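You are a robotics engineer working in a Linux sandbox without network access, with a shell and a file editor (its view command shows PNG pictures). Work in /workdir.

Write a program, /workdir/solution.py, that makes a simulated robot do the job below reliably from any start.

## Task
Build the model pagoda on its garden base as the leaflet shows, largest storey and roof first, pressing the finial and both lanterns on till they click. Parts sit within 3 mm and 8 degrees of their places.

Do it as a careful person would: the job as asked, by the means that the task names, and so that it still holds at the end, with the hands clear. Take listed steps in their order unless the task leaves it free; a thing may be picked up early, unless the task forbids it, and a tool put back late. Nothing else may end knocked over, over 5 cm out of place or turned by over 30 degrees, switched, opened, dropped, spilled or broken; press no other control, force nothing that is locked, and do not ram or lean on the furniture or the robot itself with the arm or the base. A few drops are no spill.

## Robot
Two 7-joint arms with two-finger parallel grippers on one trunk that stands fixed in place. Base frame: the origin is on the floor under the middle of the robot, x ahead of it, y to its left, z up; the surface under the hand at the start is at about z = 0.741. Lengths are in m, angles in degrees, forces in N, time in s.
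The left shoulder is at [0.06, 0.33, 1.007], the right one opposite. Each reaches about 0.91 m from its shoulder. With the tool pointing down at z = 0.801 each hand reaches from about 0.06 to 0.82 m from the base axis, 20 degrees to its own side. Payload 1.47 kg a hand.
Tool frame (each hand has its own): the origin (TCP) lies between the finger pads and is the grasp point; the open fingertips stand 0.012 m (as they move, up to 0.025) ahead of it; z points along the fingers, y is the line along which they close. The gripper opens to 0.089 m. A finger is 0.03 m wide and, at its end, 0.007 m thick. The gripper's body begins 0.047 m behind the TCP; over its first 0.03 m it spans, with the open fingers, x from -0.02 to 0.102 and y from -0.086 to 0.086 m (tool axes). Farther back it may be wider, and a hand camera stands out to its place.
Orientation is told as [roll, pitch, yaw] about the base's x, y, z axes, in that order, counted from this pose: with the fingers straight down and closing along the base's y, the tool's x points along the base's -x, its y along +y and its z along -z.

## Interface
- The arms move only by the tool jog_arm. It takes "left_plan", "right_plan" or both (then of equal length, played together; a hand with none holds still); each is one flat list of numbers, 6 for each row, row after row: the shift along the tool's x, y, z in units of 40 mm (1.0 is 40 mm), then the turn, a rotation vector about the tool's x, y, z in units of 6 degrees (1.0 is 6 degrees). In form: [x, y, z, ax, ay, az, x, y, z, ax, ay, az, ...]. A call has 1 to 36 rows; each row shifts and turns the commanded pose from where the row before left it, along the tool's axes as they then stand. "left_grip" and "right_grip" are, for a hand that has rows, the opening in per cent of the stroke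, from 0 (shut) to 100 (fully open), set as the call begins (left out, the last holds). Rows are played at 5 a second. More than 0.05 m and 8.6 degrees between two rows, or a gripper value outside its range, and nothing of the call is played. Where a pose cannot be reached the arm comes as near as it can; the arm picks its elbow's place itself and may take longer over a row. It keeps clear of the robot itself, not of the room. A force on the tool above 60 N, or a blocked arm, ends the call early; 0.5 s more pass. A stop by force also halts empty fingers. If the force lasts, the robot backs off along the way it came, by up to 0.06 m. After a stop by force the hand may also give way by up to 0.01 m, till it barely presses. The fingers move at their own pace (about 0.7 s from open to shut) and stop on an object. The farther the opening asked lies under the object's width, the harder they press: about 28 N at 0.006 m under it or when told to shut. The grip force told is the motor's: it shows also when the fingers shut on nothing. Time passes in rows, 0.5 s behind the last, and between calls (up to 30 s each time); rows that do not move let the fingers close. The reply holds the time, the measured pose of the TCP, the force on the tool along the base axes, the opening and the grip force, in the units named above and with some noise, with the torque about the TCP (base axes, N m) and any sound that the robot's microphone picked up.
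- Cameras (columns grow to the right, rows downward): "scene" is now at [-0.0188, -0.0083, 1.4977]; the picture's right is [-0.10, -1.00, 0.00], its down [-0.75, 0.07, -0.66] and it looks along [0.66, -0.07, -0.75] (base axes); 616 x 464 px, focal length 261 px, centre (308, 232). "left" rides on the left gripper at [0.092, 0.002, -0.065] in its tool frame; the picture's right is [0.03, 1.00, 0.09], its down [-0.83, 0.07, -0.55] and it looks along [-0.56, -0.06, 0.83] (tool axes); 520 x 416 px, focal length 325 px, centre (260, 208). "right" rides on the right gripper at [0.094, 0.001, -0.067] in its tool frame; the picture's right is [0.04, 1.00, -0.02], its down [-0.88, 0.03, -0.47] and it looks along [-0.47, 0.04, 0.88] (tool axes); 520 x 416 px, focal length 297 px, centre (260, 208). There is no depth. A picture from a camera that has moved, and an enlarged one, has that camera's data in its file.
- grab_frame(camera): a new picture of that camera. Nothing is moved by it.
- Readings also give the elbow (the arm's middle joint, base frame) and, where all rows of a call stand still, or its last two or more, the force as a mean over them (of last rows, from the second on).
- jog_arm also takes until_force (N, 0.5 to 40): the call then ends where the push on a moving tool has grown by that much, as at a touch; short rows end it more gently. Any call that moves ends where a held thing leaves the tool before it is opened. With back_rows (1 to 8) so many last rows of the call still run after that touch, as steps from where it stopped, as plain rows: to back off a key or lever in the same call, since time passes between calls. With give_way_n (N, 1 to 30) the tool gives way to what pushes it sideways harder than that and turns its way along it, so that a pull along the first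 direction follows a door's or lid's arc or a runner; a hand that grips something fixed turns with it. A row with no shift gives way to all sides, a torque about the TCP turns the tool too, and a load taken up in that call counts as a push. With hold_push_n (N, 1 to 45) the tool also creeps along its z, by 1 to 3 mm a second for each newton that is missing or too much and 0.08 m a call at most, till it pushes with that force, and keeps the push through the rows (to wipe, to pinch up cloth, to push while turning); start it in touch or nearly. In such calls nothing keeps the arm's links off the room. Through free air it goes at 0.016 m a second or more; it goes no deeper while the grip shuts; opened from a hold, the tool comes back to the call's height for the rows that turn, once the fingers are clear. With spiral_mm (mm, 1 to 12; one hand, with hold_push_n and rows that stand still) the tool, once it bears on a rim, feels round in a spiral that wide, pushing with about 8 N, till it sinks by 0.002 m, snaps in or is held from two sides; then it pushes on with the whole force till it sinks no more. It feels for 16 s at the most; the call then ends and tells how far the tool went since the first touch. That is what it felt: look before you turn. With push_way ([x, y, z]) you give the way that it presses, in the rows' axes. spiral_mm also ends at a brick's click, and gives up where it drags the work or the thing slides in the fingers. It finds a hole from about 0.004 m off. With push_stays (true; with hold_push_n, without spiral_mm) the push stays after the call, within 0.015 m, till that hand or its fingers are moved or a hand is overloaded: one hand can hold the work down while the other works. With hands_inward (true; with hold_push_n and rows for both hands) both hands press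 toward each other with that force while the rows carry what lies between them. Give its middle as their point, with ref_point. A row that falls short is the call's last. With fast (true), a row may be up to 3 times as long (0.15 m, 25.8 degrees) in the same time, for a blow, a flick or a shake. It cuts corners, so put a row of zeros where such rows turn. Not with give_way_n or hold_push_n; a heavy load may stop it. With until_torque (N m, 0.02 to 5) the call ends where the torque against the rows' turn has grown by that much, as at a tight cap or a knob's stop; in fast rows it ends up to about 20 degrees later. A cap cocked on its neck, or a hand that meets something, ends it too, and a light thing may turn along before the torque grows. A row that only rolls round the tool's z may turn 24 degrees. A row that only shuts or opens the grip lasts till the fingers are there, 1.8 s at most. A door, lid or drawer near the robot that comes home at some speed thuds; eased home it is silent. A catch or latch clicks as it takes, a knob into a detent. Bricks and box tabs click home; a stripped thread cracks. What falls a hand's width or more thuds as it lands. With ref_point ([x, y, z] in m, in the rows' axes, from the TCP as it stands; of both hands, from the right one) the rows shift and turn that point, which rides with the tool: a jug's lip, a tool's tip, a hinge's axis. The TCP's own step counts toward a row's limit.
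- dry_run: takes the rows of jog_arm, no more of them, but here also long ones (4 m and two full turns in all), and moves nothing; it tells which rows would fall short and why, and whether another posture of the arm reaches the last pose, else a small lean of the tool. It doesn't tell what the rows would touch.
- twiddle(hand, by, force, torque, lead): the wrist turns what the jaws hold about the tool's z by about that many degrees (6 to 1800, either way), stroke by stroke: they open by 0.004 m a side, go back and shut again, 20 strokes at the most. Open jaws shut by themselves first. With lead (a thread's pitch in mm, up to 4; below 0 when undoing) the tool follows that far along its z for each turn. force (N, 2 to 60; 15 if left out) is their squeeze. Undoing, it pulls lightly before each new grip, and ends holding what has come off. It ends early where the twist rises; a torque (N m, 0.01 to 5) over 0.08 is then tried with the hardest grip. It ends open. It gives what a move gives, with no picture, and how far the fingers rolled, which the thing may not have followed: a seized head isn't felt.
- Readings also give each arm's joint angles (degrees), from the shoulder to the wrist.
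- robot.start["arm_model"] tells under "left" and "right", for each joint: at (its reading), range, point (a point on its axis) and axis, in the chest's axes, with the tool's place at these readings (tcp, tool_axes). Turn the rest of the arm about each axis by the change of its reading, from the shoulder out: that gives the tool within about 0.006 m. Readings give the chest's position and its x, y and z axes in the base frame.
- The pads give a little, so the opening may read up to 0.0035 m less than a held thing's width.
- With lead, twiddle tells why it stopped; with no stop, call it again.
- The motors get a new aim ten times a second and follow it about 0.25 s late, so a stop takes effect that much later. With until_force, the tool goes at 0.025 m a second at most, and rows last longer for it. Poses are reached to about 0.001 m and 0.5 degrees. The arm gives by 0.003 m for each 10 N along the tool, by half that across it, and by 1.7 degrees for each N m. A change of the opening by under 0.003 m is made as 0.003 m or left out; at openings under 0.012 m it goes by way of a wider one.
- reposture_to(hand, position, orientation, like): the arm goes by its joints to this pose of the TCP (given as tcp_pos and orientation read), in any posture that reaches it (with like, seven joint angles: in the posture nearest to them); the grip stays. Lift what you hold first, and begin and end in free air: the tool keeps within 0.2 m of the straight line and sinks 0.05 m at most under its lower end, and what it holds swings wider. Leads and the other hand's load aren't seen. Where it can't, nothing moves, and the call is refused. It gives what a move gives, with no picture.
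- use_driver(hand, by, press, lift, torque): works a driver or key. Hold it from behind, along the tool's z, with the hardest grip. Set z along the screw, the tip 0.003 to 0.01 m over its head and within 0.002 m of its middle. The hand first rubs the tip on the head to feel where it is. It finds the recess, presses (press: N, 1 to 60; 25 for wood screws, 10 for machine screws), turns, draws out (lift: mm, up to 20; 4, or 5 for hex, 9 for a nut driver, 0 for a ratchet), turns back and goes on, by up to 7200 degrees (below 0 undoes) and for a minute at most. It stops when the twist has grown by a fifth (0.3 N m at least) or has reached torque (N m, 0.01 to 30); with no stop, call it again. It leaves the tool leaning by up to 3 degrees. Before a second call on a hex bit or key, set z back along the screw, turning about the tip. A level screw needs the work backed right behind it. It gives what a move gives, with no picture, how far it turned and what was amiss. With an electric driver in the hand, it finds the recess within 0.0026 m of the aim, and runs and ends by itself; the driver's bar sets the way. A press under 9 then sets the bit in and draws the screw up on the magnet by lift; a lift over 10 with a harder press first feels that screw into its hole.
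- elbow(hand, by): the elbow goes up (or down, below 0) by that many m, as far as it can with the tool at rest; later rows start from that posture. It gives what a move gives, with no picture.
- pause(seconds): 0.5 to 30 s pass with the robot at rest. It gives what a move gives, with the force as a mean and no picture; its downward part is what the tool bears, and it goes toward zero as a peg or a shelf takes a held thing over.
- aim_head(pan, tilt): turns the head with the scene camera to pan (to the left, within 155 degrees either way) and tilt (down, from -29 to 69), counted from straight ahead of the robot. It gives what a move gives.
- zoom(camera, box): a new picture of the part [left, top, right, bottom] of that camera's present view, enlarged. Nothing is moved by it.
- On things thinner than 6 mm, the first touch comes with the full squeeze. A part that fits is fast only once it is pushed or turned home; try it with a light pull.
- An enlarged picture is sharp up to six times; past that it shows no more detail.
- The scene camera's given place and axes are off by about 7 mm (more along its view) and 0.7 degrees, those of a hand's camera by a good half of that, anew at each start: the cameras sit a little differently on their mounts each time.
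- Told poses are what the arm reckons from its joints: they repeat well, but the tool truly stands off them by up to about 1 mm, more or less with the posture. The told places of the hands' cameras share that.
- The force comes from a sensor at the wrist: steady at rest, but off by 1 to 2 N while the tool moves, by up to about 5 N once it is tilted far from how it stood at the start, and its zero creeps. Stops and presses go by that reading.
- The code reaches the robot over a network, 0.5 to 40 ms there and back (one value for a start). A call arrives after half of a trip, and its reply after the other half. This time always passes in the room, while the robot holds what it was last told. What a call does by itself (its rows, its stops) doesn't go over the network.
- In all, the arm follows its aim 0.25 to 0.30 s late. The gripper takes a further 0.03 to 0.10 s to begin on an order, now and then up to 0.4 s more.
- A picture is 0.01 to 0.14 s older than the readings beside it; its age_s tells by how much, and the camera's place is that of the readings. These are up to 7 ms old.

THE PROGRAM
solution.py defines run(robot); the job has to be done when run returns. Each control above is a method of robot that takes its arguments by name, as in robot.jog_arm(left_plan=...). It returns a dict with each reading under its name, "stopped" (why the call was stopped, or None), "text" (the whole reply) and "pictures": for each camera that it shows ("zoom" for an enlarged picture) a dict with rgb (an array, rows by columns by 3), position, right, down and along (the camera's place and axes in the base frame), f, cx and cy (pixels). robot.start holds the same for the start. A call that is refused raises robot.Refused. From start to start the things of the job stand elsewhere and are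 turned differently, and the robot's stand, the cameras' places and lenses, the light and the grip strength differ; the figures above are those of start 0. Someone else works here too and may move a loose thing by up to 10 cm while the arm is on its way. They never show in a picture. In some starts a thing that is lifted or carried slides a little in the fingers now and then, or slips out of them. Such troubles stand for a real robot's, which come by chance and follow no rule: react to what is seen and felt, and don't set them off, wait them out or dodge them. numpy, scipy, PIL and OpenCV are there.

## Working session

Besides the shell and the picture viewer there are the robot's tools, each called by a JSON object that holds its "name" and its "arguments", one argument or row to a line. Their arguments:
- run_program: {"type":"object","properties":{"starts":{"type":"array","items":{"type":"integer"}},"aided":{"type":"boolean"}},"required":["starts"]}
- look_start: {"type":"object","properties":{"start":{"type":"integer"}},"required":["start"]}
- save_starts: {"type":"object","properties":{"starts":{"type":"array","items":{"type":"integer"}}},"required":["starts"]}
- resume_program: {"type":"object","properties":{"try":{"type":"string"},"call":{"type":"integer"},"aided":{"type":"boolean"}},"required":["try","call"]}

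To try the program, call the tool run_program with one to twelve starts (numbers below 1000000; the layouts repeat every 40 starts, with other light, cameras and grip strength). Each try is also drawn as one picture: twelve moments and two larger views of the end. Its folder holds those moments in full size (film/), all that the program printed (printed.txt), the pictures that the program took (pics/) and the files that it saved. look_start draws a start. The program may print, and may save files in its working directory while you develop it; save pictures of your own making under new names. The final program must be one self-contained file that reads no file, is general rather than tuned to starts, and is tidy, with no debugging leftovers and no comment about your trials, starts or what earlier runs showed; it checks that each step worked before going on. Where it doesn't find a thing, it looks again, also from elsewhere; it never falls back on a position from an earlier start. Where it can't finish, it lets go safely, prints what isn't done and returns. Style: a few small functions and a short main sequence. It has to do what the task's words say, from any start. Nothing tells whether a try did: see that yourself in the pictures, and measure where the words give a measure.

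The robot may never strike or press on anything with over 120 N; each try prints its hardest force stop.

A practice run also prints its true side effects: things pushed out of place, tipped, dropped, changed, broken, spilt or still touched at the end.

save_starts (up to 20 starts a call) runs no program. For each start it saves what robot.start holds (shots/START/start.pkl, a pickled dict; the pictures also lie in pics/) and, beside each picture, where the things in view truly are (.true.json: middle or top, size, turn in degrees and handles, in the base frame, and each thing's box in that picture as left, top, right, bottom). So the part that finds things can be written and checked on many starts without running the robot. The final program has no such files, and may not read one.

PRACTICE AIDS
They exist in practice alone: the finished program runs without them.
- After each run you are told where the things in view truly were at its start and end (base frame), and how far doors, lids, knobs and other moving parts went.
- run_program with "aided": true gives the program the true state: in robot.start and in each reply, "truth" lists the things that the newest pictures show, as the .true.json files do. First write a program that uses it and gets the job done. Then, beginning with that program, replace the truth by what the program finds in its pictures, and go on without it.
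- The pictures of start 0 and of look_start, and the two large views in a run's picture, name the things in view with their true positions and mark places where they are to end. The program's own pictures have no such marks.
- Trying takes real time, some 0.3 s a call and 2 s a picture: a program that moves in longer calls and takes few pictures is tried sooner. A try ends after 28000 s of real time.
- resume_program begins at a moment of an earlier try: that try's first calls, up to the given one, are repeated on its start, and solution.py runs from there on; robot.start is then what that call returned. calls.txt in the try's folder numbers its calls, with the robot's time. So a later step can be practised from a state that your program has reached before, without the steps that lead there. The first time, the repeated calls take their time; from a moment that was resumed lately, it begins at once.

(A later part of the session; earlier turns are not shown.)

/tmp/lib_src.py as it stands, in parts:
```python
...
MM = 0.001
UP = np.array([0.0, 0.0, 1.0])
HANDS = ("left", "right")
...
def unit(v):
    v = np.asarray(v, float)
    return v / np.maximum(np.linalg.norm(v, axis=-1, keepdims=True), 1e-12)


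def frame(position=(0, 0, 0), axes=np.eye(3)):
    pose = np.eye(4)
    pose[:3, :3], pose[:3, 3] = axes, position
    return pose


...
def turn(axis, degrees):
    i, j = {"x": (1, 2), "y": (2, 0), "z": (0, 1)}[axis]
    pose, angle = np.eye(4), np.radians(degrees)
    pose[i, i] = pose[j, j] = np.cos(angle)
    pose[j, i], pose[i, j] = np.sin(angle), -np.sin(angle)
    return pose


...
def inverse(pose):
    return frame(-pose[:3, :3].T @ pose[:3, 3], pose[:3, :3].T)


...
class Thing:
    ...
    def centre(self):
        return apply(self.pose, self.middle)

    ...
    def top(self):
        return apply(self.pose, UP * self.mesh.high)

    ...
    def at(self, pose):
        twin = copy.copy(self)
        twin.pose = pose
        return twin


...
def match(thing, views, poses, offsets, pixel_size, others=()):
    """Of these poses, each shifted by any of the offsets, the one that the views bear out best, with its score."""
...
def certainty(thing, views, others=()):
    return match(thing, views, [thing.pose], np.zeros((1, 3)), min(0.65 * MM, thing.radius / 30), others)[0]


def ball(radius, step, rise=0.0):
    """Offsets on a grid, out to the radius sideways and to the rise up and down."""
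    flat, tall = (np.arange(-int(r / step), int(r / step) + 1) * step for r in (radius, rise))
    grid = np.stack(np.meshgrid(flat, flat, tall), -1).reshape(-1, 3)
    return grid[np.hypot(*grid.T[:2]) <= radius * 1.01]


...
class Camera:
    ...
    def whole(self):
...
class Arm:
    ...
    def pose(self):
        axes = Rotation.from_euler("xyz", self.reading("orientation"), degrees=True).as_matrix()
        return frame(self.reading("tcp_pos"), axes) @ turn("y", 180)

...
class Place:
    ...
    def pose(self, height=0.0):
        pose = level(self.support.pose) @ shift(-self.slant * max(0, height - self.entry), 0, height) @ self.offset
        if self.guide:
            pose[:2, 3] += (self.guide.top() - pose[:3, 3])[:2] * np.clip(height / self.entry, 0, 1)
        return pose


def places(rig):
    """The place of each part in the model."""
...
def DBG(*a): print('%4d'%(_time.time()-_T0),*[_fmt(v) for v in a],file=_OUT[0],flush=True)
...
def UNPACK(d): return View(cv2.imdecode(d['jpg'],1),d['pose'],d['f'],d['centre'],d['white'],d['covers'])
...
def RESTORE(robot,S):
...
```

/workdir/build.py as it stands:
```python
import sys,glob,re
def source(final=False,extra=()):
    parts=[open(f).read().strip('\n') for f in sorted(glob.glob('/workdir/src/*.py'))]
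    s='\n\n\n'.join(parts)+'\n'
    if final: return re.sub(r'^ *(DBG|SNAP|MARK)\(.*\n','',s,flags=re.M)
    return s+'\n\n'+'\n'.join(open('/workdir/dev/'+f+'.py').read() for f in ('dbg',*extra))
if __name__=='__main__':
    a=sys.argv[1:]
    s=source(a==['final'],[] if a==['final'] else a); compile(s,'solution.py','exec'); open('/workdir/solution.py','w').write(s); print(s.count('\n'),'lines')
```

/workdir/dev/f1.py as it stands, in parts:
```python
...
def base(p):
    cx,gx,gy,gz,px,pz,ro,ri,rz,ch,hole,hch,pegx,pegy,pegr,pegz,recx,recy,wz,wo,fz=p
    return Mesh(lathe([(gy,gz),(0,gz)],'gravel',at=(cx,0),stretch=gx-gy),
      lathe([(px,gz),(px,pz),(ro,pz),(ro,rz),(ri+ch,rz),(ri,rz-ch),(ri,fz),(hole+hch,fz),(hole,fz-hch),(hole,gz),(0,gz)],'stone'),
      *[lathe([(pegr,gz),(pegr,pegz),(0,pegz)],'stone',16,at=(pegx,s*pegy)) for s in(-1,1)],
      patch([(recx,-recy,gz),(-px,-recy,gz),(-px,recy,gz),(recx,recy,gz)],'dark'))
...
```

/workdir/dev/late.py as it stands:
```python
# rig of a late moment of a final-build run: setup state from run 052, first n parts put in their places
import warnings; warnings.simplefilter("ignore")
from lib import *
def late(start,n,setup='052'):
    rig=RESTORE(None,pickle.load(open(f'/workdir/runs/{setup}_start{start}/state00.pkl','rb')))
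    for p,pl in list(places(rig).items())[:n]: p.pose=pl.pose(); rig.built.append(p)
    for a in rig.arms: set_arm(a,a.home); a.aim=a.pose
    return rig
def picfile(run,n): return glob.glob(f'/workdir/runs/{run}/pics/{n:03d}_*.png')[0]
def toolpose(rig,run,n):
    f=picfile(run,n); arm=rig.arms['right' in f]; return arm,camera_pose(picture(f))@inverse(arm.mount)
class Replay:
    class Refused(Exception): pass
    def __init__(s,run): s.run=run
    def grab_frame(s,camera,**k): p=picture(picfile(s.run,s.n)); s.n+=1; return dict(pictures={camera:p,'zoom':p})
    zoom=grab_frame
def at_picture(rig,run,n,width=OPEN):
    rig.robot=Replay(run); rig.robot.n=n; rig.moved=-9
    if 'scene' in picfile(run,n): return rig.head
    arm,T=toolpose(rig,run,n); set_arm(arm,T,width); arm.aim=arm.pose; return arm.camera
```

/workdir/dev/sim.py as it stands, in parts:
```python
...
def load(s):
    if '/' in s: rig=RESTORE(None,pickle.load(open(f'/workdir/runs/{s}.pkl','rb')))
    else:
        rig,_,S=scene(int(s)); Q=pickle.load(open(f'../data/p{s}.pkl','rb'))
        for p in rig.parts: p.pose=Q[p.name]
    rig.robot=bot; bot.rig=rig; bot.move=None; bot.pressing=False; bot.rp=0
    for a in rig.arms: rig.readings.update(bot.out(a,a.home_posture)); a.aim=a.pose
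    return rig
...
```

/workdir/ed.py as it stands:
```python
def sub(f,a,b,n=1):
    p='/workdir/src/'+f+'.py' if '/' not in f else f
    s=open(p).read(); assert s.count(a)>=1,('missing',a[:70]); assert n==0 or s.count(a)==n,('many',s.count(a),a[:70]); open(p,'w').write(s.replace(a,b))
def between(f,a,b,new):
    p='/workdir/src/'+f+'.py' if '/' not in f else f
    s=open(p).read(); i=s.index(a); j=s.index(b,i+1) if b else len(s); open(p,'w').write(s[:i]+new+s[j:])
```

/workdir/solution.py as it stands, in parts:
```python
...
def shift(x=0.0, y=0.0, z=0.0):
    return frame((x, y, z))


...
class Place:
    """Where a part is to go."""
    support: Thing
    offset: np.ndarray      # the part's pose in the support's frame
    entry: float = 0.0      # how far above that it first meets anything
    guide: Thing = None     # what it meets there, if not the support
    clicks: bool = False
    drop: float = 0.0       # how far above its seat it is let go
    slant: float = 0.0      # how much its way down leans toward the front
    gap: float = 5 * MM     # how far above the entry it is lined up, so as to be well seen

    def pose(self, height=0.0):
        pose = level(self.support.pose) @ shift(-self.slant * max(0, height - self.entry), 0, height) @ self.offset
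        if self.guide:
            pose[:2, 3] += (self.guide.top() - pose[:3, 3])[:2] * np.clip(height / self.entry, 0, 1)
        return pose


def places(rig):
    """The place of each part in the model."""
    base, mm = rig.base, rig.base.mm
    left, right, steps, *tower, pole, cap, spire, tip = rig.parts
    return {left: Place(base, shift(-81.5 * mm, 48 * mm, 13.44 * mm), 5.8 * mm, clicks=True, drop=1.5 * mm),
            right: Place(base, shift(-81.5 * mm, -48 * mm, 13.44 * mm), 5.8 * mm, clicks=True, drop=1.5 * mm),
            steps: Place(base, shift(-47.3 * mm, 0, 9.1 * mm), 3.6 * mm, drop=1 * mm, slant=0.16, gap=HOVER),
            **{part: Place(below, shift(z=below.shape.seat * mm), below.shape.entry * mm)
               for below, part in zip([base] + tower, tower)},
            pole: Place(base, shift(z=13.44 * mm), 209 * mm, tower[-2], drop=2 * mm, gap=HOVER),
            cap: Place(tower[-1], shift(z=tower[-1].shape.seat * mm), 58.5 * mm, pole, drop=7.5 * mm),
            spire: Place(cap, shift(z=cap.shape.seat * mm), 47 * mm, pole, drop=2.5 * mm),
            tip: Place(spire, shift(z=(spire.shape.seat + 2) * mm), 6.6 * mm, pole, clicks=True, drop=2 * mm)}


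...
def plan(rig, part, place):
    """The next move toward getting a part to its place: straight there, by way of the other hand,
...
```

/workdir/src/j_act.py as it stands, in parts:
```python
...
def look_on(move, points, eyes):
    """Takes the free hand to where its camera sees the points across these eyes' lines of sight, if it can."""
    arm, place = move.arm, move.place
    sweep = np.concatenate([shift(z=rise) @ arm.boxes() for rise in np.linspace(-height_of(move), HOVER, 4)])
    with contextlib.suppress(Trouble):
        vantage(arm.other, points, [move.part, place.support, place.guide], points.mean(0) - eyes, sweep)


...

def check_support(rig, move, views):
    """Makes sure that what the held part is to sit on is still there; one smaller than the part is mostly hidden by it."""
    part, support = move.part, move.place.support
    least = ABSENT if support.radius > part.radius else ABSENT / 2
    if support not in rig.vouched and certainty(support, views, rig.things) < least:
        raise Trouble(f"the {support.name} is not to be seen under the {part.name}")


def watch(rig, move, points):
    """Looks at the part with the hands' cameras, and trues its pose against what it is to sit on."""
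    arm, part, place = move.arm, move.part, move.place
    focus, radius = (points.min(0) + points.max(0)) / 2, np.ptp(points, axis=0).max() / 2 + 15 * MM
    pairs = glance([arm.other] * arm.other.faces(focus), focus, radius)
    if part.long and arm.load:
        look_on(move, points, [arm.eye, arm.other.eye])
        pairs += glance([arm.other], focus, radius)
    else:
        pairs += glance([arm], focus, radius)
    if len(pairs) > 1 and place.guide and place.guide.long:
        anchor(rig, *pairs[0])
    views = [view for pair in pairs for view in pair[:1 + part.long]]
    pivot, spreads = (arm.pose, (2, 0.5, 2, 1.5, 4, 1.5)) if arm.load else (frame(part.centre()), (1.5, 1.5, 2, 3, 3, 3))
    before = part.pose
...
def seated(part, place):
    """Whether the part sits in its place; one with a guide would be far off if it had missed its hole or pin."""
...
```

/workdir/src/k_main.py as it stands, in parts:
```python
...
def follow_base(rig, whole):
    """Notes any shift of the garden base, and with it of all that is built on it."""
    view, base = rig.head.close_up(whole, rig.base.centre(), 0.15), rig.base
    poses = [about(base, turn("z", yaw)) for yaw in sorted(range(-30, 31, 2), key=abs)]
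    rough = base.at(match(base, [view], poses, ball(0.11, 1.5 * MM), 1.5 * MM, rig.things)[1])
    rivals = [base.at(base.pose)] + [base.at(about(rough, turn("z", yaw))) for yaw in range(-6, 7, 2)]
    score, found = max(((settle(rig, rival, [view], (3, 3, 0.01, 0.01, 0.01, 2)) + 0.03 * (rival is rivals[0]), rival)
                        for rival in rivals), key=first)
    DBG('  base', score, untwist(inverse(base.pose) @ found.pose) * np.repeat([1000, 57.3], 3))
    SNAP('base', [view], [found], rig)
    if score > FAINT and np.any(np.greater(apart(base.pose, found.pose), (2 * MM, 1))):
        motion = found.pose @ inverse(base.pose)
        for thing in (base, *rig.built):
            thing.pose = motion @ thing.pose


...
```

```bash
cd /workdir && sed -n 1,72p src/e_robot.py; sed -n 98,262p src/e_robot.py
```

```text
# ---------------------------------------------------------------- the robot

def camera_pose(picture):
    axes = np.c_[picture["right"], picture["down"], picture["along"]]
    return frame(picture["position"], Rotation.from_matrix(axes).as_matrix())


class Rig:
    """The robot with its latest readings, and the things known to be round it."""

    def __init__(self, robot):
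        self.robot, self.readings, self.moved, self.clicked = robot, dict(robot.start), 0.0, False
        self.desk = self.base = self.mat = self.holder = self.leaflet = None
        self.things, self.parts, self.built, self.fastened = [], [], [], []
        self.vouched, self.doubted, self.unfound, self.last_seen = [], [], [], {}
        self.arms = [Arm(self, hand) for hand in HANDS]
        self.head = Camera(self, "scene")

    def call(self, control, **arguments):
        try:
            reply = getattr(self.robot, control)(**arguments)
        except self.robot.Refused as refusal:
            raise Trouble(f"{control} was refused: {refusal}") from None
        self.readings.update(reply)
        heard = str(reply.get("heard"))
        self.clicked = (self.clicked or "snap" in heard or "click" in heard) and "pop" not in heard
        if control == "reposture_to":
            self.moved = reply["t"]
        for arm in self.arms:
            if arm.load:
                arm.load.pose = arm.pose @ arm.hold
        return reply

    def loose(self):
        return [part for part in self.parts if part.pose is not None and part not in self.built]

    def standing(self):
        return [self.base, self.holder, *self.built, *self.loose()]

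    def forget(self, part):
        """Drops a part's pose; the arms keep off that spot till the part is found again."""
        self.last_seen[part], part.pose = part.at(part.pose), None

    def obstacles(self, without=()):
        """Boxes round the known things; the pillar, which topples at a touch, gets a wider berth while it is loose."""
        known = [self.last_seen.get(thing) if thing.pose is None else thing for thing in self.things if thing not in without]
        boxes = [thing.pose @ thing.boxes * ((1.6, 1.6, 1, 1) if thing.long and thing not in self.built else 1)
                 for thing in known if thing]
        return np.concatenate(boxes if self.built or self.loose() else boxes + [self.base.pose @ unexplored()])


class Camera:
    def __init__(self, rig, name):
        self.rig, self.name, self.correction = rig, name, np.eye(4)
        self.green, self.grey_by_green = np.array([60, 100, 85]), np.array([2.2, 1.42, 1.6])
        self.first = rig.readings["pictures"][name]
        self.size = np.array(np.shape(self.first["rgb"])[1::-1])

    def view(self, picture):
        covers = box_faces(np.concatenate([arm.boxes() for arm in self.rig.arms]))
        return View(np.asarray(picture["rgb"], np.uint8), camera_pose(picture) @ self.correction, picture["f"],
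                    np.array([picture["cx"], picture["cy"]]) - 0.5, self.green * self.grey_by_green, covers)

    def enlarged(self, whole, corner, size):
        """An enlarged picture, with its colours brought into line with the whole view's."""
        left, top, right, bottom = (int(v) for v in np.round(np.r_[corner, corner + size]))
        picture = self.rig.call("zoom", camera=self.name, box=[left, top, right, bottom])["pictures"]["zoom"]
        gain = (whole.rgb[top:bottom, left:right].mean((0, 1)) + 1) / (np.mean(picture["rgb"], (0, 1)) + 1)
        return {**picture, "rgb": np.minimum(picture["rgb"] * gain, 255)}

    def whole(self):
        if self.rig.readings["t"] < self.rig.moved + 0.4:
        self.home = frame(self.kinematics.points[0] + (0.3, 0.07 * self.side, 0.1)) @ attitude(0)
        self.home_posture = self.kinematics.solve([self.home])[0][0]
        self.mount = inverse(self.pose) @ camera_pose(self.camera.first)
        self.aim, self.load, self.hold = self.pose, None, None

    def reading(self, name):
        return np.array(self.rig.readings[f"{self.hand}_{name}"])

    @property
    def pose(self):
        axes = Rotation.from_euler("xyz", self.reading("orientation"), degrees=True).as_matrix()
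        return frame(self.reading("tcp_pos"), axes) @ turn("y", 180)

    @property
    def width(self):
        return float(self.reading("width"))

    @property
    def eye(self):
        return (self.pose @ self.mount)[:3, 3]

    @property
    def other(self):
        return next(arm for arm in self.rig.arms if arm is not self)

    def outward(self, point):
        return bearing(point - self.kinematics.points[0])

    def carried_boxes(self):
        boxes = hand_boxes(self.width)
        return np.concatenate([boxes, self.hold @ self.load.boxes]) if self.load else boxes

    def boxes(self):
        links = self.kinematics.link_boxes([self.reading("joint angles")])[0][0]
        return np.concatenate([links, self.pose @ hand_boxes(self.width)])

    def gaps(self, postures, keep_off=()):
        """For each posture, the gap between each obstacle and the arm with its load; and the tool's pose."""
        links, tools = self.kinematics.link_boxes(postures)
        moving = np.concatenate([links, tools[:, None] @ self.carried_boxes()], 1)
        return np.c_[clearances(moving, self.rig.obstacles([self.load]), 35 * MM),
                     clearances(moving, np.array([*self.other.boxes(), *keep_off]), 55 * MM) - 20 * MM], tools

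    def effort(self, poses, fixed):
        """How awkward it is to reach each pose, with the other arm at home; infinite if it cannot be done."""
        postures, reached = self.kinematics.solve(poses)
        links, tools = self.kinematics.link_boxes(postures)
        parked = self.other.kinematics.link_boxes([self.other.home_posture])[0][0]
        reached &= (self.kinematics.room(postures).min(1) > 4) & (clearances(links, fixed).min(1) > 15 * MM)
        reached &= clearances(np.concatenate([links, tools[:, None] @ hand_boxes(0)[-4:]], 1),
                              np.concatenate([parked, self.other.home @ hand_boxes(OPEN)]), 0.05).min(1) > 0.04
        return np.where(reached, self.kinematics.strain(postures), np.inf)

    def exits(self, pose, posture):
        """Poses and postures above, behind and beside this one."""
        poses = [shift(-back, 0, up) @ pose for back in (0, 0.1, 0.2) for up in (0.04, 0.1, 0.2, 0.3)]
        poses += [shift(0, aside, 0.1) @ pose for aside in (-0.12, 0.12)]
        return [node[:2] for node in zip(poses, *self.kinematics.solve(poses, posture)) if node[2]]

    def way_out(self, posture):
        """Poses and postures that lead from a tight spot, step by step, upward and to ever more room."""
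        nodes = []
        for _ in range(12):
            poses = [self.kinematics.chain([posture])[2][0] @ twist(step)
                     for step in unit(RANDOM.normal(size=(100, 6))) * np.repeat([22 * MM, 0.13], 3)]
            postures, reached = self.kinematics.solve(poses, posture)
            gaps, tools = self.gaps(postures)
            cramped = np.log(np.exp(-gaps / (5 * MM)).sum(1)) - tools[:, 2, 3] / 0.04 + self.kinematics.strain(postures)
            k = np.where(reached, cramped, np.inf).argmin()
            nodes.append((tools[k], posture := postures[k]))
        return nodes + self.exits(*nodes[-1])

    def route(self, goal, posture):
        """Poses and postures by which the joints can go to the goal without coming near anything;
        a load stays over the mat as far as possible."""
        nodes = [(self.pose, self.reading("joint angles")), (goal, posture), (self.home, self.home_posture)]
        nodes += self.exits(*nodes[0]) + self.exits(*nodes[1])
        end_gaps, ends = self.gaps([nodes[0][1], posture])

        def length(a, b):
            return apart(nodes[a][0], nodes[b][0])[0] + 0.003 * np.abs(nodes[a][1] - nodes[b][1]).max()

        @functools.cache
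        def leeway(a, b):
            """What share of the wished margin is kept between two nodes; near the ends less is wished."""
            gaps, tools = self.gaps(np.linspace(nodes[a][1], nodes[b][1], 2 + int(length(a, b) / 0.012)))
            away = np.linalg.norm(tools[:, None, :2, 3] - ends[:, :2, 3], axis=2)[..., None]
            margin = min(12 * MM + 0.04 * length(a, b), 34 * MM)
            wished = np.minimum(margin, (end_gaps - 1.5 * MM + 0.15 * away).min(1))
            return (1 + (gaps - wished) / np.maximum(wished, 4 * MM)).min()

        for attempt, least in enumerate((1, 1, 0.75, 0.5)):
            if attempt == 1:
                nodes += [node for k in (0, 1) if end_gaps[k].min() < 30 * MM for node in self.way_out(nodes[k][1])]
            tolls = [0.4 if self.load and not on_mat(self.rig.mat, pose[:3, 3]) else 0.05 for pose, _ in nodes]
            queue, left = [(0.0, 0.0, [0])], set(range(len(nodes)))
            while queue:
                _, cost, path = heapq.heappop(queue)
                if path[-1] in left and (len(path) == 1 or leeway(*path[-2:]) >= least):
                    if path[-1] == 1:
                        DBG('  tight route', least) if attempt else 0
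                        return [nodes[k] for k in path[1:]]
                    left.remove(path[-1])
                    for k in left:
                        onward = cost + length(path[-1], k) + tolls[k]
                        heapq.heappush(queue, (onward + length(k, 1), onward, path + [k]))
        raise Trouble(f"the {self.hand} arm finds no free way")

    def travel(self, goal, detours=3):
        """Goes to a pose through free air; where the robot picks another posture on the way, the rest is planned anew."""
        postures, reached = self.kinematics.solve([goal])
        if not reached[0]:
            raise Trouble(f"the {self.hand} arm cannot reach there")
        if np.any(np.greater(apart(self.pose, goal), (2 * MM, 1))):
            for pose, posture in self.route(goal, postures[0]):
                (self.carry if self.load else self.reposture)(pose, posture)
                if detours and np.abs(posture - self.reading("joint angles")).max() > 17:
                    return self.travel(goal, detours - 1)

    def retire(self):
        """Goes home; if there is no way, the other arm goes home first."""
        try:
            self.travel(self.home)
        except Trouble:
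            if self.other.load:
                raise
            self.other.travel(self.other.home)
            self.travel(self.home)

    def reposture(self, pose, posture, splits=4):
        """Goes by the joints, in stages short enough to leave the robot no other posture or path to choose."""
        now = self.reading("joint angles")
        postures = np.linspace(now, posture, 3 + int(np.abs(posture - now).max() / 2.5))
        path = self.kinematics.chain(postures)[2]
        way = path[:, :3, 3] - path[0, :3, 3]
        swing, sag = np.linalg.norm(np.cross(way, unit(way[-1])), axis=1).max(), min(0, way[-1, 2]) - way[:, 2].min()
        stage = 100 if posture[5] > -20 and posture[1] > -55 else 19
        if splits and (swing > 0.16 or sag > 0.03 or np.abs(posture - now).max() > stage):
            self.reposture(path[len(path) // 2], postures[len(path) // 2], splits - 1)
            return self.reposture(pose, posture, splits - 1)
        angles = Rotation.from_matrix((pose @ turn("y", 180.001))[:3, :3]).as_euler("xyz", degrees=True)
        try:
            stopped = self.rig.call("reposture_to", hand=self.hand, position=pose[:3, 3].tolist(),
                                    orientation=angles.tolist(), like=posture.tolist())["stopped"]
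            self.note_aim(pose, stopped)
        except Trouble:
            DBG('refused', self.hand, pose, now, posture, __import__('sys').exc_info()[1])
            stopped = self.follow([*path[1:-1], pose, pose])
        DBG('OTHER POSTURE', now, posture, self.reading("joint angles")) if np.abs(posture - self.reading("joint angles")).max() > 17 else 0
        if np.any(np.greater(apart(self.pose, pose), (5 * MM, 2))):
            raise Trouble(f"the {self.hand} arm did not get where it should: {stopped}")

    def carry(self, pose, posture):
        """Takes the load along the joints' straight way at an even, gentle pace."""
        path = self.kinematics.chain(np.linspace(self.reading("joint angles"), posture, 300))[2]
        ends = inverse(path[0]) @ self.aim, inverse(path[-1]) @ pose
        run = np.cumsum([1e-6] + [np.divide(apart(a, b), (18 * MM, 6)).max() for a, b in zip(path, path[1:])])
        stops = np.searchsorted(run, np.linspace(0, run[-1], int(run[-1]) + 2)[1:])
        if stopped := self.follow([path[k] @ blend(*ends, run[k] / run[-1]) for k in stops] + [pose]):
            raise Trouble(f"the {self.hand} arm was stopped while carrying the {self.load.name}: {stopped}")
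        DBG('  carried', len(stops), apart(self.pose, pose)[0] * 1000, self.reading("joint angles") - posture)
        if apart(self.pose, pose)[0] > 2 * MM or np.abs(posture - self.reading("joint angles")).max() > 10:
            self.reposture(pose, posture)

    def note_aim(self, goal, stopped):
```

```bash
cd /workdir && cat > dev/r5.py <<'E'
from late import *
import lib,os
R=[];N=[]
for f in sorted(glob.glob('runs/0[2-5]*/s*_watch_*.pkl')):
    if not any(k in f for k in ('spireblock','ringedspire','finial')) or int(f[5:8])<26: continue
    try: D=pickle.load(open(f,'rb'))
    except Exception: continue
    S=D['state']
    if len(D['views'])!=2: continue
    eyes=[]
    for k,h in enumerate(HANDS):
        T=frame(S['readings'][h+'_tcp_pos'],Rotation.from_euler('xyz',S['readings'][h+'_orientation'],degrees=True).as_matrix())@turn('y',180)
        eyes.append((T@S['arms'][k][0]@S['cams'][k+1][0])[:3,3])
    e=[min((v['pose'][:3,3]-p for p in eyes),key=np.linalg.norm)*1000 for v in D['views']]
    side=unit(np.cross(D['views'][0]['pose'][:3,2],UP))
    R.append([e[0]@side,e[1]@side,e[0][2],e[1][2],e[1]@np.cross(side,UP)]); N.append(f.split('/')[1])
R=np.array(R);N=np.array(N)
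M=np.array([np.median(R[N==n],0) for n in sorted(set(N))])
print(len(R),len(M)); print('mean',M.mean(0),'sd',M.std(0),'max',np.abs(M).max(0))
print('diff side',np.sort(M[:,0]-M[:,1]).round(1)); print('onl side',np.sort(M[:,0]).round(1)); print('own side',np.sort(M[:,1]).round(1)); print('diff z',np.sort(M[:,2]-M[:,3]).round(1))
E
python3 dev/r5.py; cat runs/056_start164/dbg.txt | cut -c1-200 | head -14; sed -n '/^def get_ready/,$p' src/f_setup.py; grep -n "def calibrate" -A34 src/f_setup.py
```

```text
751 65
mean [ 0.017  0.016  0.195  0.055 -0.035] sd [0.692 0.643 0.739 0.337 0.713] max [1.904 1.997 2.595 1.114 1.957]
diff side [-1.5 -1.2 -1.1 -1.  -0.7 -0.6 -0.5 -0.5 -0.5 -0.5 -0.4 -0.4 -0.4 -0.4 -0.4 -0.3 -0.3 -0.3 -0.3 -0.3 -0.3 -0.3 -0.2 -0.2 -0.2 -0.2 -0.2 -0.1 -0.1 -0.1 -0.1 -0.1 -0.
 -0.  -0.  -0.  -0.   0.   0.   0.1  0.1  0.1  0.1  0.2  0.2  0.2  0.3  0.3  0.3  0.4  0.5  0.5  0.5  0.6  0.6  0.6  0.6  0.6  0.7  0.8  0.8  0.8  0.9  1.1  2. ]
onl side [-1.9 -1.3 -1.1 -0.9 -0.9 -0.9 -0.8 -0.8 -0.7 -0.7 -0.7 -0.7 -0.6 -0.6 -0.6 -0.5 -0.5 -0.4 -0.3 -0.3 -0.3 -0.3 -0.2 -0.2 -0.2 -0.2 -0.2 -0.1 -0.1 -0.1 -0.1 -0.1 -0.1
 -0.  -0.  -0.   0.   0.1  0.1  0.1  0.2  0.2  0.3  0.3  0.3  0.3  0.4  0.4  0.4  0.5  0.7  0.7  0.7  0.8  0.8  0.8  0.8  0.9  1.   1.1  1.1  1.2  1.4  1.4  1.5]
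own side [-2.  -1.4 -1.3 -1.  -0.9 -0.9 -0.8 -0.8 -0.8 -0.7 -0.7 -0.5 -0.5 -0.5 -0.5 -0.4 -0.4 -0.4 -0.4 -0.3 -0.3 -0.2 -0.2 -0.2 -0.1 -0.1 -0.1 -0.  -0.   0.1  0.1  0.1  0.1
  0.1  0.1  0.2  0.2  0.2  0.2  0.2  0.2  0.2  0.3  0.4  0.4  0.5  0.5  0.5  0.6  0.6  0.6  0.6  0.6  0.7  0.7  0.7  0.7  0.8  0.8  0.8  0.8  0.9  0.9  1.   1.3]
diff z [-1.5 -0.9 -0.9 -0.9 -0.7 -0.7 -0.7 -0.6 -0.5 -0.5 -0.4 -0.4 -0.3 -0.3 -0.3 -0.3 -0.2 -0.2 -0.2 -0.2 -0.1 -0.1 -0.  -0.  -0.  -0.  -0.   0.   0.   0.   0.1  0.1  0.1
  0.1  0.2  0.2  0.2  0.3  0.3  0.3  0.4  0.4  0.4  0.4  0.4  0.4  0.4  0.4  0.5  0.5  0.5  0.6  0.6  0.6  0.6  0.7  0.7  0.7  0.8  1.   1.1  1.1  1.1  1.6  2.2]
  19 base left <455.6 99.9 1056.3 y-150.7 t140.0> [27.60 -23.20 -6.90 136.90 38.60 44.10 -150.80] 0.511 <683.5 -12.4 747.5 y1.1 t0.1>
  31 base left <633.3 17.2 868.8 y92.2 t160.0> [37.90 31.60 -7.20 95.50 -15.70 39.50 134.90] 0.558 <682.9 -8.6 745.6 y1.3 t0.2>
  42 base left <668.0 44.3 869.2 y-68.4 t140.0> [3.20 33.40 19.80 100.30 44.10 28.30 -86.70] 0.478 <686.0 -9.9 746.8 y1.1 t0.2>
  52 base left <582.4 -51.2 876.0 y-47.6 t120.0> [60.10 30.90 -14.40 106.40 -82.80 43.10 87.00] 0.493 <686.1 -7.1 748.5 y1.2 t0.2>
  63 base left <589.9 106.9 895.6 y30.8 t120.0> [16.10 21.40 1.80 142.30 -12.70 -43.80 43.10] 0.585 <686.0 -8.0 746.6 y1.3 t0.2>
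  70 base left <538.4 -121.3 1100.1 y-109.0 t160.0> [45.20 21.50 0.00 73.60 -6.30 65.60 -61.50] 0.573 <685.6 -10.8 746.1 y1.1 t0.1>
  81 base right <467.0 -173.9 1045.3 y150.0 t140.0> [29.60 -25.40 -19.50 138.50 34.50 47.60 -157.20] 0.496 <688.4 -13.7 743.4 y1.3 t0.3>
  93 base right <644.4 -6.4 885.9 y-92.9 t160.0> [36.70 33.20 -5.40 89.70 -15.60 43.90 134.80] 0.466 <687.1 -3.0 746.4 y1.4 t0.3>
 103 base right <643.8 -69.5 867.2 y67.7 t140.0> [3.90 27.80 16.80 107.70 52.20 28.30 -93.70] 0.461 <681.1 -10.6 743.1 y1.6 t0.5>
 114 base right <533.1 67.5 885.9 y46.9 t120.0> [66.30 27.10 -14.20 110.60 -79.10 48.10 87.60] 0.455 <682.4 -10.2 741.9 y1.4 t0.4>
 124 base right <555.7 -92.1 900.1 y-31.5 t120.0> [25.20 17.70 -2.10 148.10 -6.10 -45.90 42.40] 0.511 <681.4 -3.6 744.4 y1.8 t0.4>
 132 base right <506.1 53.7 1109.3 y108.3 t160.0> [43.20 6.20 -0.80 92.60 -5.70 61.80 -63.40] 0.476 <683.0 -16.3 745.8 y1.3 t0.4>
 136 calib 1.003 <683.9 -8.8 748.2 y1.3 t0.0> [0.90 -0.28 9.01 -11.46 3.79 -4.89 1.93 0.38 -2.09 -4.14 -0.04 -2.43 0.71 -2.77 -5.08 5.95 6.26 4.12] [0.18 0.33 0.14 0.46 0.38 0.13] [0.85 0.87 0.84 0.86
 138 leaflet <103.1 -228.7 -3.0 y-0.0 t0.0>
def get_ready(rig):
    """Raises both hands, finds the garden base and trues the cameras on it."""
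    for camera in (rig.head, *(arm.camera for arm in rig.arms)):
        camera.correction = np.eye(4)
    for arm in rig.arms:
        arm.slide(shift(z=max(0, arm.home[2, 3] - arm.pose[2, 3])) @ arm.pose, 30 * MM)
    for arm in rig.arms:
        arm.reposture(arm.home, arm.home_posture)
    base, *looks = find_base(rig)
    furnish(rig, base.pose, 1.0)
    for arm in rig.arms:
        looks += views_of_base(arm, base)
        arm.retire()
    scale = calibrate(base, looks)
    furnish(rig, base.pose, scale)
    find_leaflet(rig)
90:def calibrate(base, looks):
91-    """Finds how the cameras truly sit, together with the base's pose and the kit's scale."""
92-    cameras = list(dict.fromkeys(camera for camera, _, _ in looks))
93-    eyes, start = [view.pose for _, view, _ in looks], level(looks[-1][2])
94-    spreads = np.r_[0.05, [0.03] * 3, 0.001, 0.001, 0.05, ([0.004, 0.004, 0.012] + [0.01] * 3) * len(cameras),
95-                    ([0.0005] * 3 + [0.001] * 3) * len(looks)]
96-
97-    def arrange(x):
98-        base.pose = start @ twist(x[1:7])
99-        for k, camera in enumerate(cameras):
100-            camera.correction = twist(x[7 + 6 * k:])
101-        for (camera, view, _), eye, offset in zip(looks, eyes, x[-6 * len(looks):].reshape(-1, 6)):
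102-            view.pose = eye @ camera.correction @ twist(offset)
103-            view.pose[:3, 3] = base.pose[:3, 3] + (view.pose[:3, 3] - base.pose[:3, 3]) / (1 + x[0])
104-
105-    x, sightings = np.zeros(len(spreads)), []
106-    for _, view, pose in looks:
107-        base.pose = pose
108-        sightings.append(Sighting(view, base, (), 0.7 * MM))
109-    for tolerance in (100, 10, 1):
110-        x = adjust(arrange, x, spreads, sightings, tolerance)
111-    for reach in (2.0, 1.5, 1.0, 0.7, 0.5):
112-        sightings = [Sighting(view, base, (), reach * MM) for _, view, _ in looks]
113-        x = adjust(arrange, x, spreads, sightings)
114-    DBG('calib', 1 + x[0], base.pose, x[7:25] * 1000, np.abs(x[25:].reshape(-1, 6)).max(0) * 1000, [s.clear.mean() for s in sightings], [np.median(np.abs(s.misses())) for s in sightings])
115-    if min(sighting.clear.mean() for sighting in sightings) < 0.3:
116-        raise Trouble("the cameras do not agree on the garden base")
117-    return 1 + x[0]
118-
119-
120-def furnish(rig, pose, scale):
121-    """Notes the garden base, what stands round it, and its parts, whose places are not known yet."""
122-    rig.desk = Thing("desk", surroundings(), 1.0, pose)
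123-    rig.base = Thing("garden base", garden_base(), scale, pose)
124-    rig.mat = Thing("mat", cutting_mat(), scale, pose @ shift(MAT_MIDDLE * scale * MM))
```

```bash
cd /workdir && cp bak/src_16/j_act.py src/j_act.py && cat > dev/e4.py <<'E'
from ed import *
sub('j_act','''def check_support(rig''','''def follow_tower(rig, pin, close, whole):
    """Notes it if the top roof and the pillar both show that the model stands aside of where it is taken to be:
    a fit to the pillar's thin tip alone could settle a whole width off."""
    roof = [part for part in rig.built if part.shape.colour == "slate"][-1]
    seen = match(roof, [whole], [roof.pose], ball(8 * MM, MM) @ whole.pose[:3, :3].T, MM, rig.things)[1]
    sideways = unit(np.cross(roof.centre() - whole.pose[:3, 3], UP))
    aside = (seen - roof.pose)[:3, 3] @ sideways
    motion = frame(sideways * aside)
    moved, unmoved = (certainty(pin.at(pose), [close], rig.things) for pose in (motion @ pin.pose, pin.pose))
    DBG('  tower', aside * 1000, moved, unmoved)
    if abs(aside) > 1.5 * MM and moved > unmoved:
        rig.move_model(motion)


def check_support(rig''',1)
sub('j_act','''    if part.long and arm.load:
        look_on(''','''    if pairs and arm.load and place.guide and place.guide.long:
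        follow_tower(rig, place.guide, *pairs[0])
    if part.long and arm.load:
        look_on(''',1)
sub('e_robot','''    def forget(self, part):''','''    def move_model(self, motion):
        for thing in (self.base, *self.built):
            thing.pose = motion @ thing.pose

    def forget(self, part):''',1)
sub('k_main','''        motion = found.pose @ inverse(base.pose)
        for thing in (base, *rig.built):
            thing.pose = motion @ thing.pose
''','''        rig.move_model(found.pose @ inverse(base.pose))
''',1)
E
PYTHONPATH=. python3 dev/e4.py; cat > dev/r6.py <<'E'
from late import *
import lib,os
from multiprocessing import Pool
cv2.setNumThreads(1)
LOG=[]; lib.DBG=lambda *a:LOG.append(a)
def one(run):
    try:
        f=sorted(glob.glob(f'runs/{run}/s*_watch_pillar.pkl'))[-1]; D=pickle.load(open(f,'rb')); out=[]
        if len(D['views'])!=4: return None
        for err in (0,3.5,-4.5):
            rig=RESTORE(None,D['state']); P=rig.parts[13]
            if len(rig.built)!=13 or not seated(P,places(rig)[P]): return None
            rig.built.append(P); close,whole=[UNPACK(v) for v in D['views'][:2]]; b=rig.base.pose
            rig.move_model(frame(unit(np.cross(P.top()-whole.pose[:3,3],UP))*err*MM+UP*err*.3*MM))
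            follow_tower(rig,P,close,whole); out+=[np.linalg.norm((rig.base.pose-b)[:2,3])*1000,LOG[-1][2]-LOG[-1][3]]
        return run,np.array(out)
    except Exception as e: print(run,repr(e))
runs=sorted({f.split('/')[1] for f in glob.glob('runs/*/s*_watch_pillar.pkl') if int(f[5:8])>=26})
with Pool(2) as p: A=[r for r in p.map(one,runs,1) if r]
X=np.array([a[1] for a in A]); print(len(A)); print(np.percentile(X,[0,50,90,100],axis=0))
for a in A:
    if a[1][::2].max()>1.5: print(*a)
E
time OMP_NUM_THREADS=1 OPENBLAS_NUM_THREADS=1 timeout 300 python3 dev/r6.py
```

```text
64
[[ 0.    -0.132  0.057  0.014  0.116 -0.009]
 [ 0.     0.     0.483  0.147  0.415  0.137]
 [ 0.     0.     0.915  0.211  1.143  0.189]
 [ 0.     0.045  1.097  0.261  4.5    0.26 ]]
028_start10 [ 0.     0.     0.088  0.075  4.5   -0.009]
045_start42 [ 0.    -0.038  0.913  0.201  1.73   0.027]
real	0m40.040s
user	1m12.818s
sys	0m5.345s
```

```bash
cd /workdir && python3 build.py final && cp solution.py bak/final_17a.py; sed -n 28,52p src/b_shapes.py; sed -n 100,116p src/b_shapes.py; grep -h VERDICT runs/0[2-5]*/dbg.txt | grep "unseen \[\]\|unseen \[3\]" | sed 's/.*worst//; s/unseen.*//' | tr -d '\n' | cut -c1-2600; echo; cat > dev/r7.py <<'E'
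from late import *
import os
rows=[]
for d in sorted(glob.glob('runs/0[2-5]*')):
    if not os.path.exists(d+'/endtruth.pkl') or int(d[5:8])<26: continue
    T=pickle.load(open(d+'/endtruth.pkl','rb')); W=sorted(glob.glob(d+'/s*_watch_pillar.pkl'))
    R=sorted([t['centre'] for t in T if 'roof' in t['name']],key=lambda c:c[2]); F=[t['centre'] for t in T if 'finial' in t['name'] and t['centre'][2]>.95]
    if len(R)!=5 or not F or not W: continue
    S=pickle.load(open(W[0],'rb'))['state']; P=S['poses']; est=np.array([(P[4+k]-P[3])[:2,3] for k in range(3,13)])*1000
    R=np.array(R)*1000; rows.append(np.r_[R[4,:2]-R[0,:2],est[9]-est[1],np.array(F[0][:2])*1000-R[0,:2],np.diff(np.r_[[[0,0]],est],axis=0).T.ravel()])
A=np.array(rows); print(len(A),R[0]); print('true r5-r1, est r5-r1, finial-r1: mean',A[:,:6].mean(0),'sd',A[:,:6].std(0))
print('corr',np.corrcoef(A[:,0],A[:,2])[0,1],np.corrcoef(A[:,1],A[:,3])[0,1]); print('finial',np.sort(np.hypot(A[:,4],A[:,5])).round(1))
print('steps x',A[:,6:16].mean(0),A[:,6:16].std(0)); print('steps y',A[:,16:].mean(0),A[:,16:].std(0))
E
python3 dev/r7.py
```

```text
2601 lines


def storey(half, height):
    top = height + 5.85
    walls = lathe([(5.25, 0), (half - 0.8, 0), (half, 0.8), (half, height), (9.35, height), (9.35, top - 1.2),
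                   (8.15, top), (6.45, top), (5.25, top - 1.2), (5.25, 0)], ["orange"] * 4 + ["wood"] * 4 + ["any"])
    columns, rows = ((-0.843, -0.414), (-0.3, 0.3), (0.414, 0.843)), ((0.752, 0.928), (0.194, 0.667), (0.119, 0.66))
    panels = [(*columns[k], *rows[0], "white") for k in range(3)] + [(*columns[k], *rows[1], "white") for k in (0, 2)]
    painted = [patch(apply(turn("z", side), np.array([(1, a, c), (1, b, c), (1, b, d), (1, a, d)])
                           * (half + 0.08, half, height)), colour)
               for a, b, c, d, colour in panels + [(*columns[1], *rows[2], "any")] for side in range(0, 360, 90)]
    return Shape([walls, *painted], tiers((half, height), (9.35, top)), "orange", 90,
                 ((2 * half, 2 * half, 0, height),), height, 5.9, leaning(0, 90, 180))


def roof(eave, held, colour):
    rim, inner = held + 3.5, held + 0.45
    profile = [(9.7, 0), (eave - 0.3, 0), (eave, 3.2), (rim, 11.7), (rim, 20.15), (inner + 1.2, 20.15), (inner, 18.9),
               (inner, 11.5), (9.7, 11.5), (9.7, 0)]
    colours = ["stone", "any", "slate"] + [colour] * 4 + ["slate", "any"]
    return Shape([lathe(profile, colours)], tiers((eave, 8), ((eave + rim) / 2, 11.2), (rim, 20.15)), "slate", 90,
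                 ((2 * rim, 2 * rim, 11.7, 20.15),), 11.5, 8.65, leaning(0, 180), hole=9.7)


def stair():
def garden_base():
    rounding = [(67.3 + 1.9 * np.cos(a), 8.3 + 1.9 * np.sin(a)) for a in np.radians([0, 30, 60, 90])]
    ground = lathe([(69.2, 1.5), *rounding, (65.25, 10.2), (65.25, 13.44), (0, 13.44)], ["any"] * 6 + ["gravel"],
                   at=(-21.1, 0), stretch=12.45)
    plinth = lathe([(36.46, 13.44), (36.46, 24.96), (29.76, 24.96), (29.76, 28.85), (26.5, 28.85), (25.45, 27.85),
                    (25.45, 24.96), (6.5, 24.96), (5.24, 23.75), (5.24, 13.44)], ["stone"] * 8 + ["any"])
    pegs = [lathe([(2.82, 13.44), (2.82, 18.25), (1.8, 19.2), (0, 19.2)], "any", 16, (-81.5, y)) for y in (-48, 48)]
    recess = patch([(-58.65, -14.9, 13.5), (-35, -14.9, 13.5), (-35, 14.9, 13.5), (-58.65, 14.9, 13.5)], "any")
    boxes = [box((-102.5, 60.3), 69, (0, 13.44)), box(36.5, 36.5, (0, 25)), box(30, 30, (0, 28.9)),
             box((-85, -78), (45, 51), (0, 19.2)), box((-85, -78), (-51, -45), (0, 19.2))]
    return Shape([ground, plinth, *pegs, recess], boxes, "gravel", 360, (), 24.96, 3.9)


def cutting_mat():
    top = patch([(-114, -421, 0), (114, -421, 0), (114, 421, 0), (-114, 421, 0)], "any")
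    return Shape([top], [box(114.5, 424, (-50, 0))])

 [1.00 0.61 2.72 0.00 1.00]  [1.00 1.00 1.85 0.00 0.04]  [0.43 1.00 2.08 0.00 1.00]  [1.00 1.00 1.94 0.00 0.32]  [1.15 1.23 3.12 0.00 0.75]  [1.34 1.00 2.55 0.00 1.00]  [1.00 0.59 1.70 0.00 0.09]  [1.00 1.49 1.32 0.00 1.00]  [1.02 0.44 0.74 0.00 1.00]  [0.74 1.55 1.69 0.00 1.00]  [1.00 0.69 0.76 0.00 1.00]  [0.94 1.27 0.68 0.00 0.56]  [1.06 0.98 1.72 0.00 1.00]  [1.00 0.50 1.48 0.00 0.13]  [0.52 0.97 1.27 0.00 0.80]  [1.00 0.70 1.98 0.00 1.00]  [1.00 1.00 0.75 0.00 0.63]  [1.00 1.01 1.01 0.00 0.59]  [1.41 1.00 1.01 0.00 1.00]  [0.66 1.00 1.29 0.00 1.00]  [1.00 1.00 0.88 0.00 1.37]  [1.00 1.00 1.26 0.00 0.24]  [1.54 1.00 0.95 0.00 0.61]  [1.00 1.00 1.38 0.00 1.00]  [1.50 1.00 1.35 1.00 1.00]  [1.00 1.00 1.19 0.00 0.60]  [1.00 1.13 1.12 0.00 1.00]  [6.09 6.48 1.32 1.00 3.49]  [1.24 1.42 1.13 0.00 0.43]  [1.00 1.01 1.32 0.00 0.19]  [1.50 0.99 1.37 0.00 1.37]  [1.93 1.00 1.38 0.00 0.31]  [1.00 1.00 0.75 0.00 1.00]  [0.83 0.87 0.77 0.00 1.00]  [1.00 1.00 1.24 0.00 0.81]  [1.34 1.46 1.23 0.00 1.00]  [1.00 1.54 1.25 0.00 1.00]  [0.29 1.29 1.39 0.00 0.95]  [1.49 0.59 1.59 0.00 0.44]  [1.00 1.00 1.45 0.00 0.13]  [1.12 1.00 0.86 1.00 1.00]  [1.00 1.58 1.12 1.00 0.86]  [1.00 0.93 1.38 0.00 1.00] 

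44 [0.664, 0.12, 0.762]
true r5-r1, est r5-r1, finial-r1: mean [ 0.5    0.091  0.601 -0.042  0.523  0.227] sd [0.783 0.701 0.907 0.845 0.988 0.974]
corr 0.4811131678192271 0.47004157659947593
finial [0.  0.  0.  0.  0.  0.  0.  0.  1.  1.  1.  1.  1.  1.  1.  1.  1.  1.  1.  1.  1.  1.  1.  1.  1.  1.  1.  1.4 1.4 1.4 1.4 2.  2.  2.  2.  2.  2.  2.2 2.2 2.2 2.2 2.2
 3.2 3.6]
steps x [0.044 0.178 0.015 0.076 0.017 0.082 0.148 0.065 0.073 0.124] [0.267 0.325 0.247 0.307 0.277 0.286 0.323 0.328 0.308 0.311]
steps y [-0.079  0.025 -0.007  0.019  0.002 -0.    -0.008  0.103 -0.06  -0.092] [0.273 0.244 0.337 0.272 0.299 0.287 0.302 0.239 0.266 0.234]
```

```bash
cd /workdir && cat > dev/e5.py <<'E'
from ed import *
sub('i_plan','''so as to be well seen
''','''so as to be well seen
    plumb: Thing = None     # toward whose axis it is set a hair, so that the joints' play does not add up
''',1)
sub('i_plan','''        if self.guide:
            pose[:2, 3] +=''','''        if self.plumb:
            pose[:2, 3] += np.clip(0.15 * (self.plumb.pose - pose)[:2, 3], -0.25 * MM, 0.25 * MM)
        if self.guide:
            pose[:2, 3] +=''',1)
sub('i_plan','below.shape.entry * mm)\n','below.shape.entry * mm, plumb=base)\n',1)
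E
PYTHONPATH=. python3 dev/e5.py && python3 build.py final && (ls /tmp/lint.py && python3 /tmp/lint.py); diff bak/final_16.py solution.py; grep -n "Place(\|replace(" solution.py | cut -c1-170 | tail -9; cp solution.py bak/final_17.py; rm -rf bak/src_17; cp -r src bak/src_17
cat > dev/r8.py <<'E'
from late import *
import lib
rig=late(164,6,'056'); p=rig.parts[6]; rig.parts[5].pose=shift(.002,0,0)@rig.parts[5].pose; print((places(rig)[p].pose()-rig.base.pose)[:3,3]*1000, plan(rig,p,places(rig)[p]).cost)
E
python3 dev/r8.py
```

```text
2604 lines
/tmp/lint.py
never used {'__init__'}
undefined set()
Counter({110: 156, 120: 47, 130: 4})
598c598
<     and its main colour round about it (5)."""
---
>     and its main colour round about it (5). A slender thing could slip through the grid, so its axis is sampled too."""
602a603
>     grid = np.r_[grid, view.project(np.linspace(thing.pose[:3, 3], thing.top(), 30 * thing.long)[1:-1])]
790a792,795
>     def move_model(self, motion):
>         for thing in (self.base, *self.built):
>             thing.pose = motion @ thing.pose
> 
1649a1655,1656
>         leans = [frame(part.pose[:3, 3]) @ pointing(unit(UP + lean)) for lean in ball(0.11, 0.02)]
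>         part.pose = match(part, views + wholes, [part.pose, *leans], ball(3 * MM, MM), MM, rig.things)[1]
1680a1688
>     plumb: Thing = None     # toward whose axis it is set a hair, so that the joints' play does not add up
1683a1692,1693
>         if self.plumb:
>             pose[:2, 3] += np.clip(0.15 * (self.plumb.pose - pose)[:2, 3], -0.25 * MM, 0.25 * MM)
1696c1706
<             **{part: Place(below, shift(z=below.shape.seat * mm), below.shape.entry * mm)
---
>             **{part: Place(below, shift(z=below.shape.seat * mm), below.shape.entry * mm, plumb=base)
2239a2250,2262
> def follow_tower(rig, pin, close, whole):
>     """Notes it if the top roof and the pillar both show that the model stands aside of where it is taken to be:
>     a fit to the pillar's thin tip alone could settle a whole width off."""
>     roof = [part for part in rig.built if part.shape.colour == "slate"][-1]
>     seen = match(roof, [whole], [roof.pose], ball(8 * MM, MM) @ whole.pose[:3, :3].T, MM, rig.things)[1]
>     sideways = unit(np.cross(roof.centre() - whole.pose[:3, 3], UP))
>     aside = (seen - roof.pose)[:3, 3] @ sideways
>     motion = frame(sideways * aside)
>     moved, unmoved = (certainty(pin.at(pose), [close], rig.things) for pose in (motion @ pin.pose, pin.pose))
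>     if abs(aside) > 1.5 * MM and moved > unmoved:
>         rig.move_model(motion)
> 
> 
2252a2276,2277
>     if pairs and arm.load and place.guide and place.guide.long:
>         follow_tower(rig, place.guide, *pairs[0])
2462,2464c2487
<         motion = found.pose @ inverse(base.pose)
<         for thing in (base, *rig.built):
<             thing.pose = motion @ thing.pose
---
>         rig.move_model(found.pose @ inverse(base.pose))
1809:                          replace(place, offset=place.offset @ turn("z", turns[take[k], leave[k]]))))
1851:    place = replace(place, offset=place.offset @ turn("z", grips.turns[leave] - grips.turns[take]))
1852:    return replace(move, cost=move.cost + costs.min() + leaving[leave, kind],
1853:                   place=Place(rig.mat, inverse(rig.mat.pose) @ meetings[k]),
1869:                stop = Place(rig.mat, resting(part, spot, yaw, rest))
1986:    stops = [Place(rig.mat, resting(part, spot, yaw, rest) @ spin, drop=drop * MM) for spot in spots
1997:    return replace(move, cost=move.cost + 0.1 * costs.min(), place=stops[costs.argmin()])
2010:    return replace(move, cost=move.cost + wish.cost + 1)
2432:                lower(replace(move, place=Place(rig.holder, inverse(rig.holder.pose) @ origin, HOVER, drop=HOVER / 2)), 3)
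   0   plan roof 2 1.534 [0.72 inf] [1.52 0.96]
[ 1.75   0.    95.277] 1.534063026594954
```

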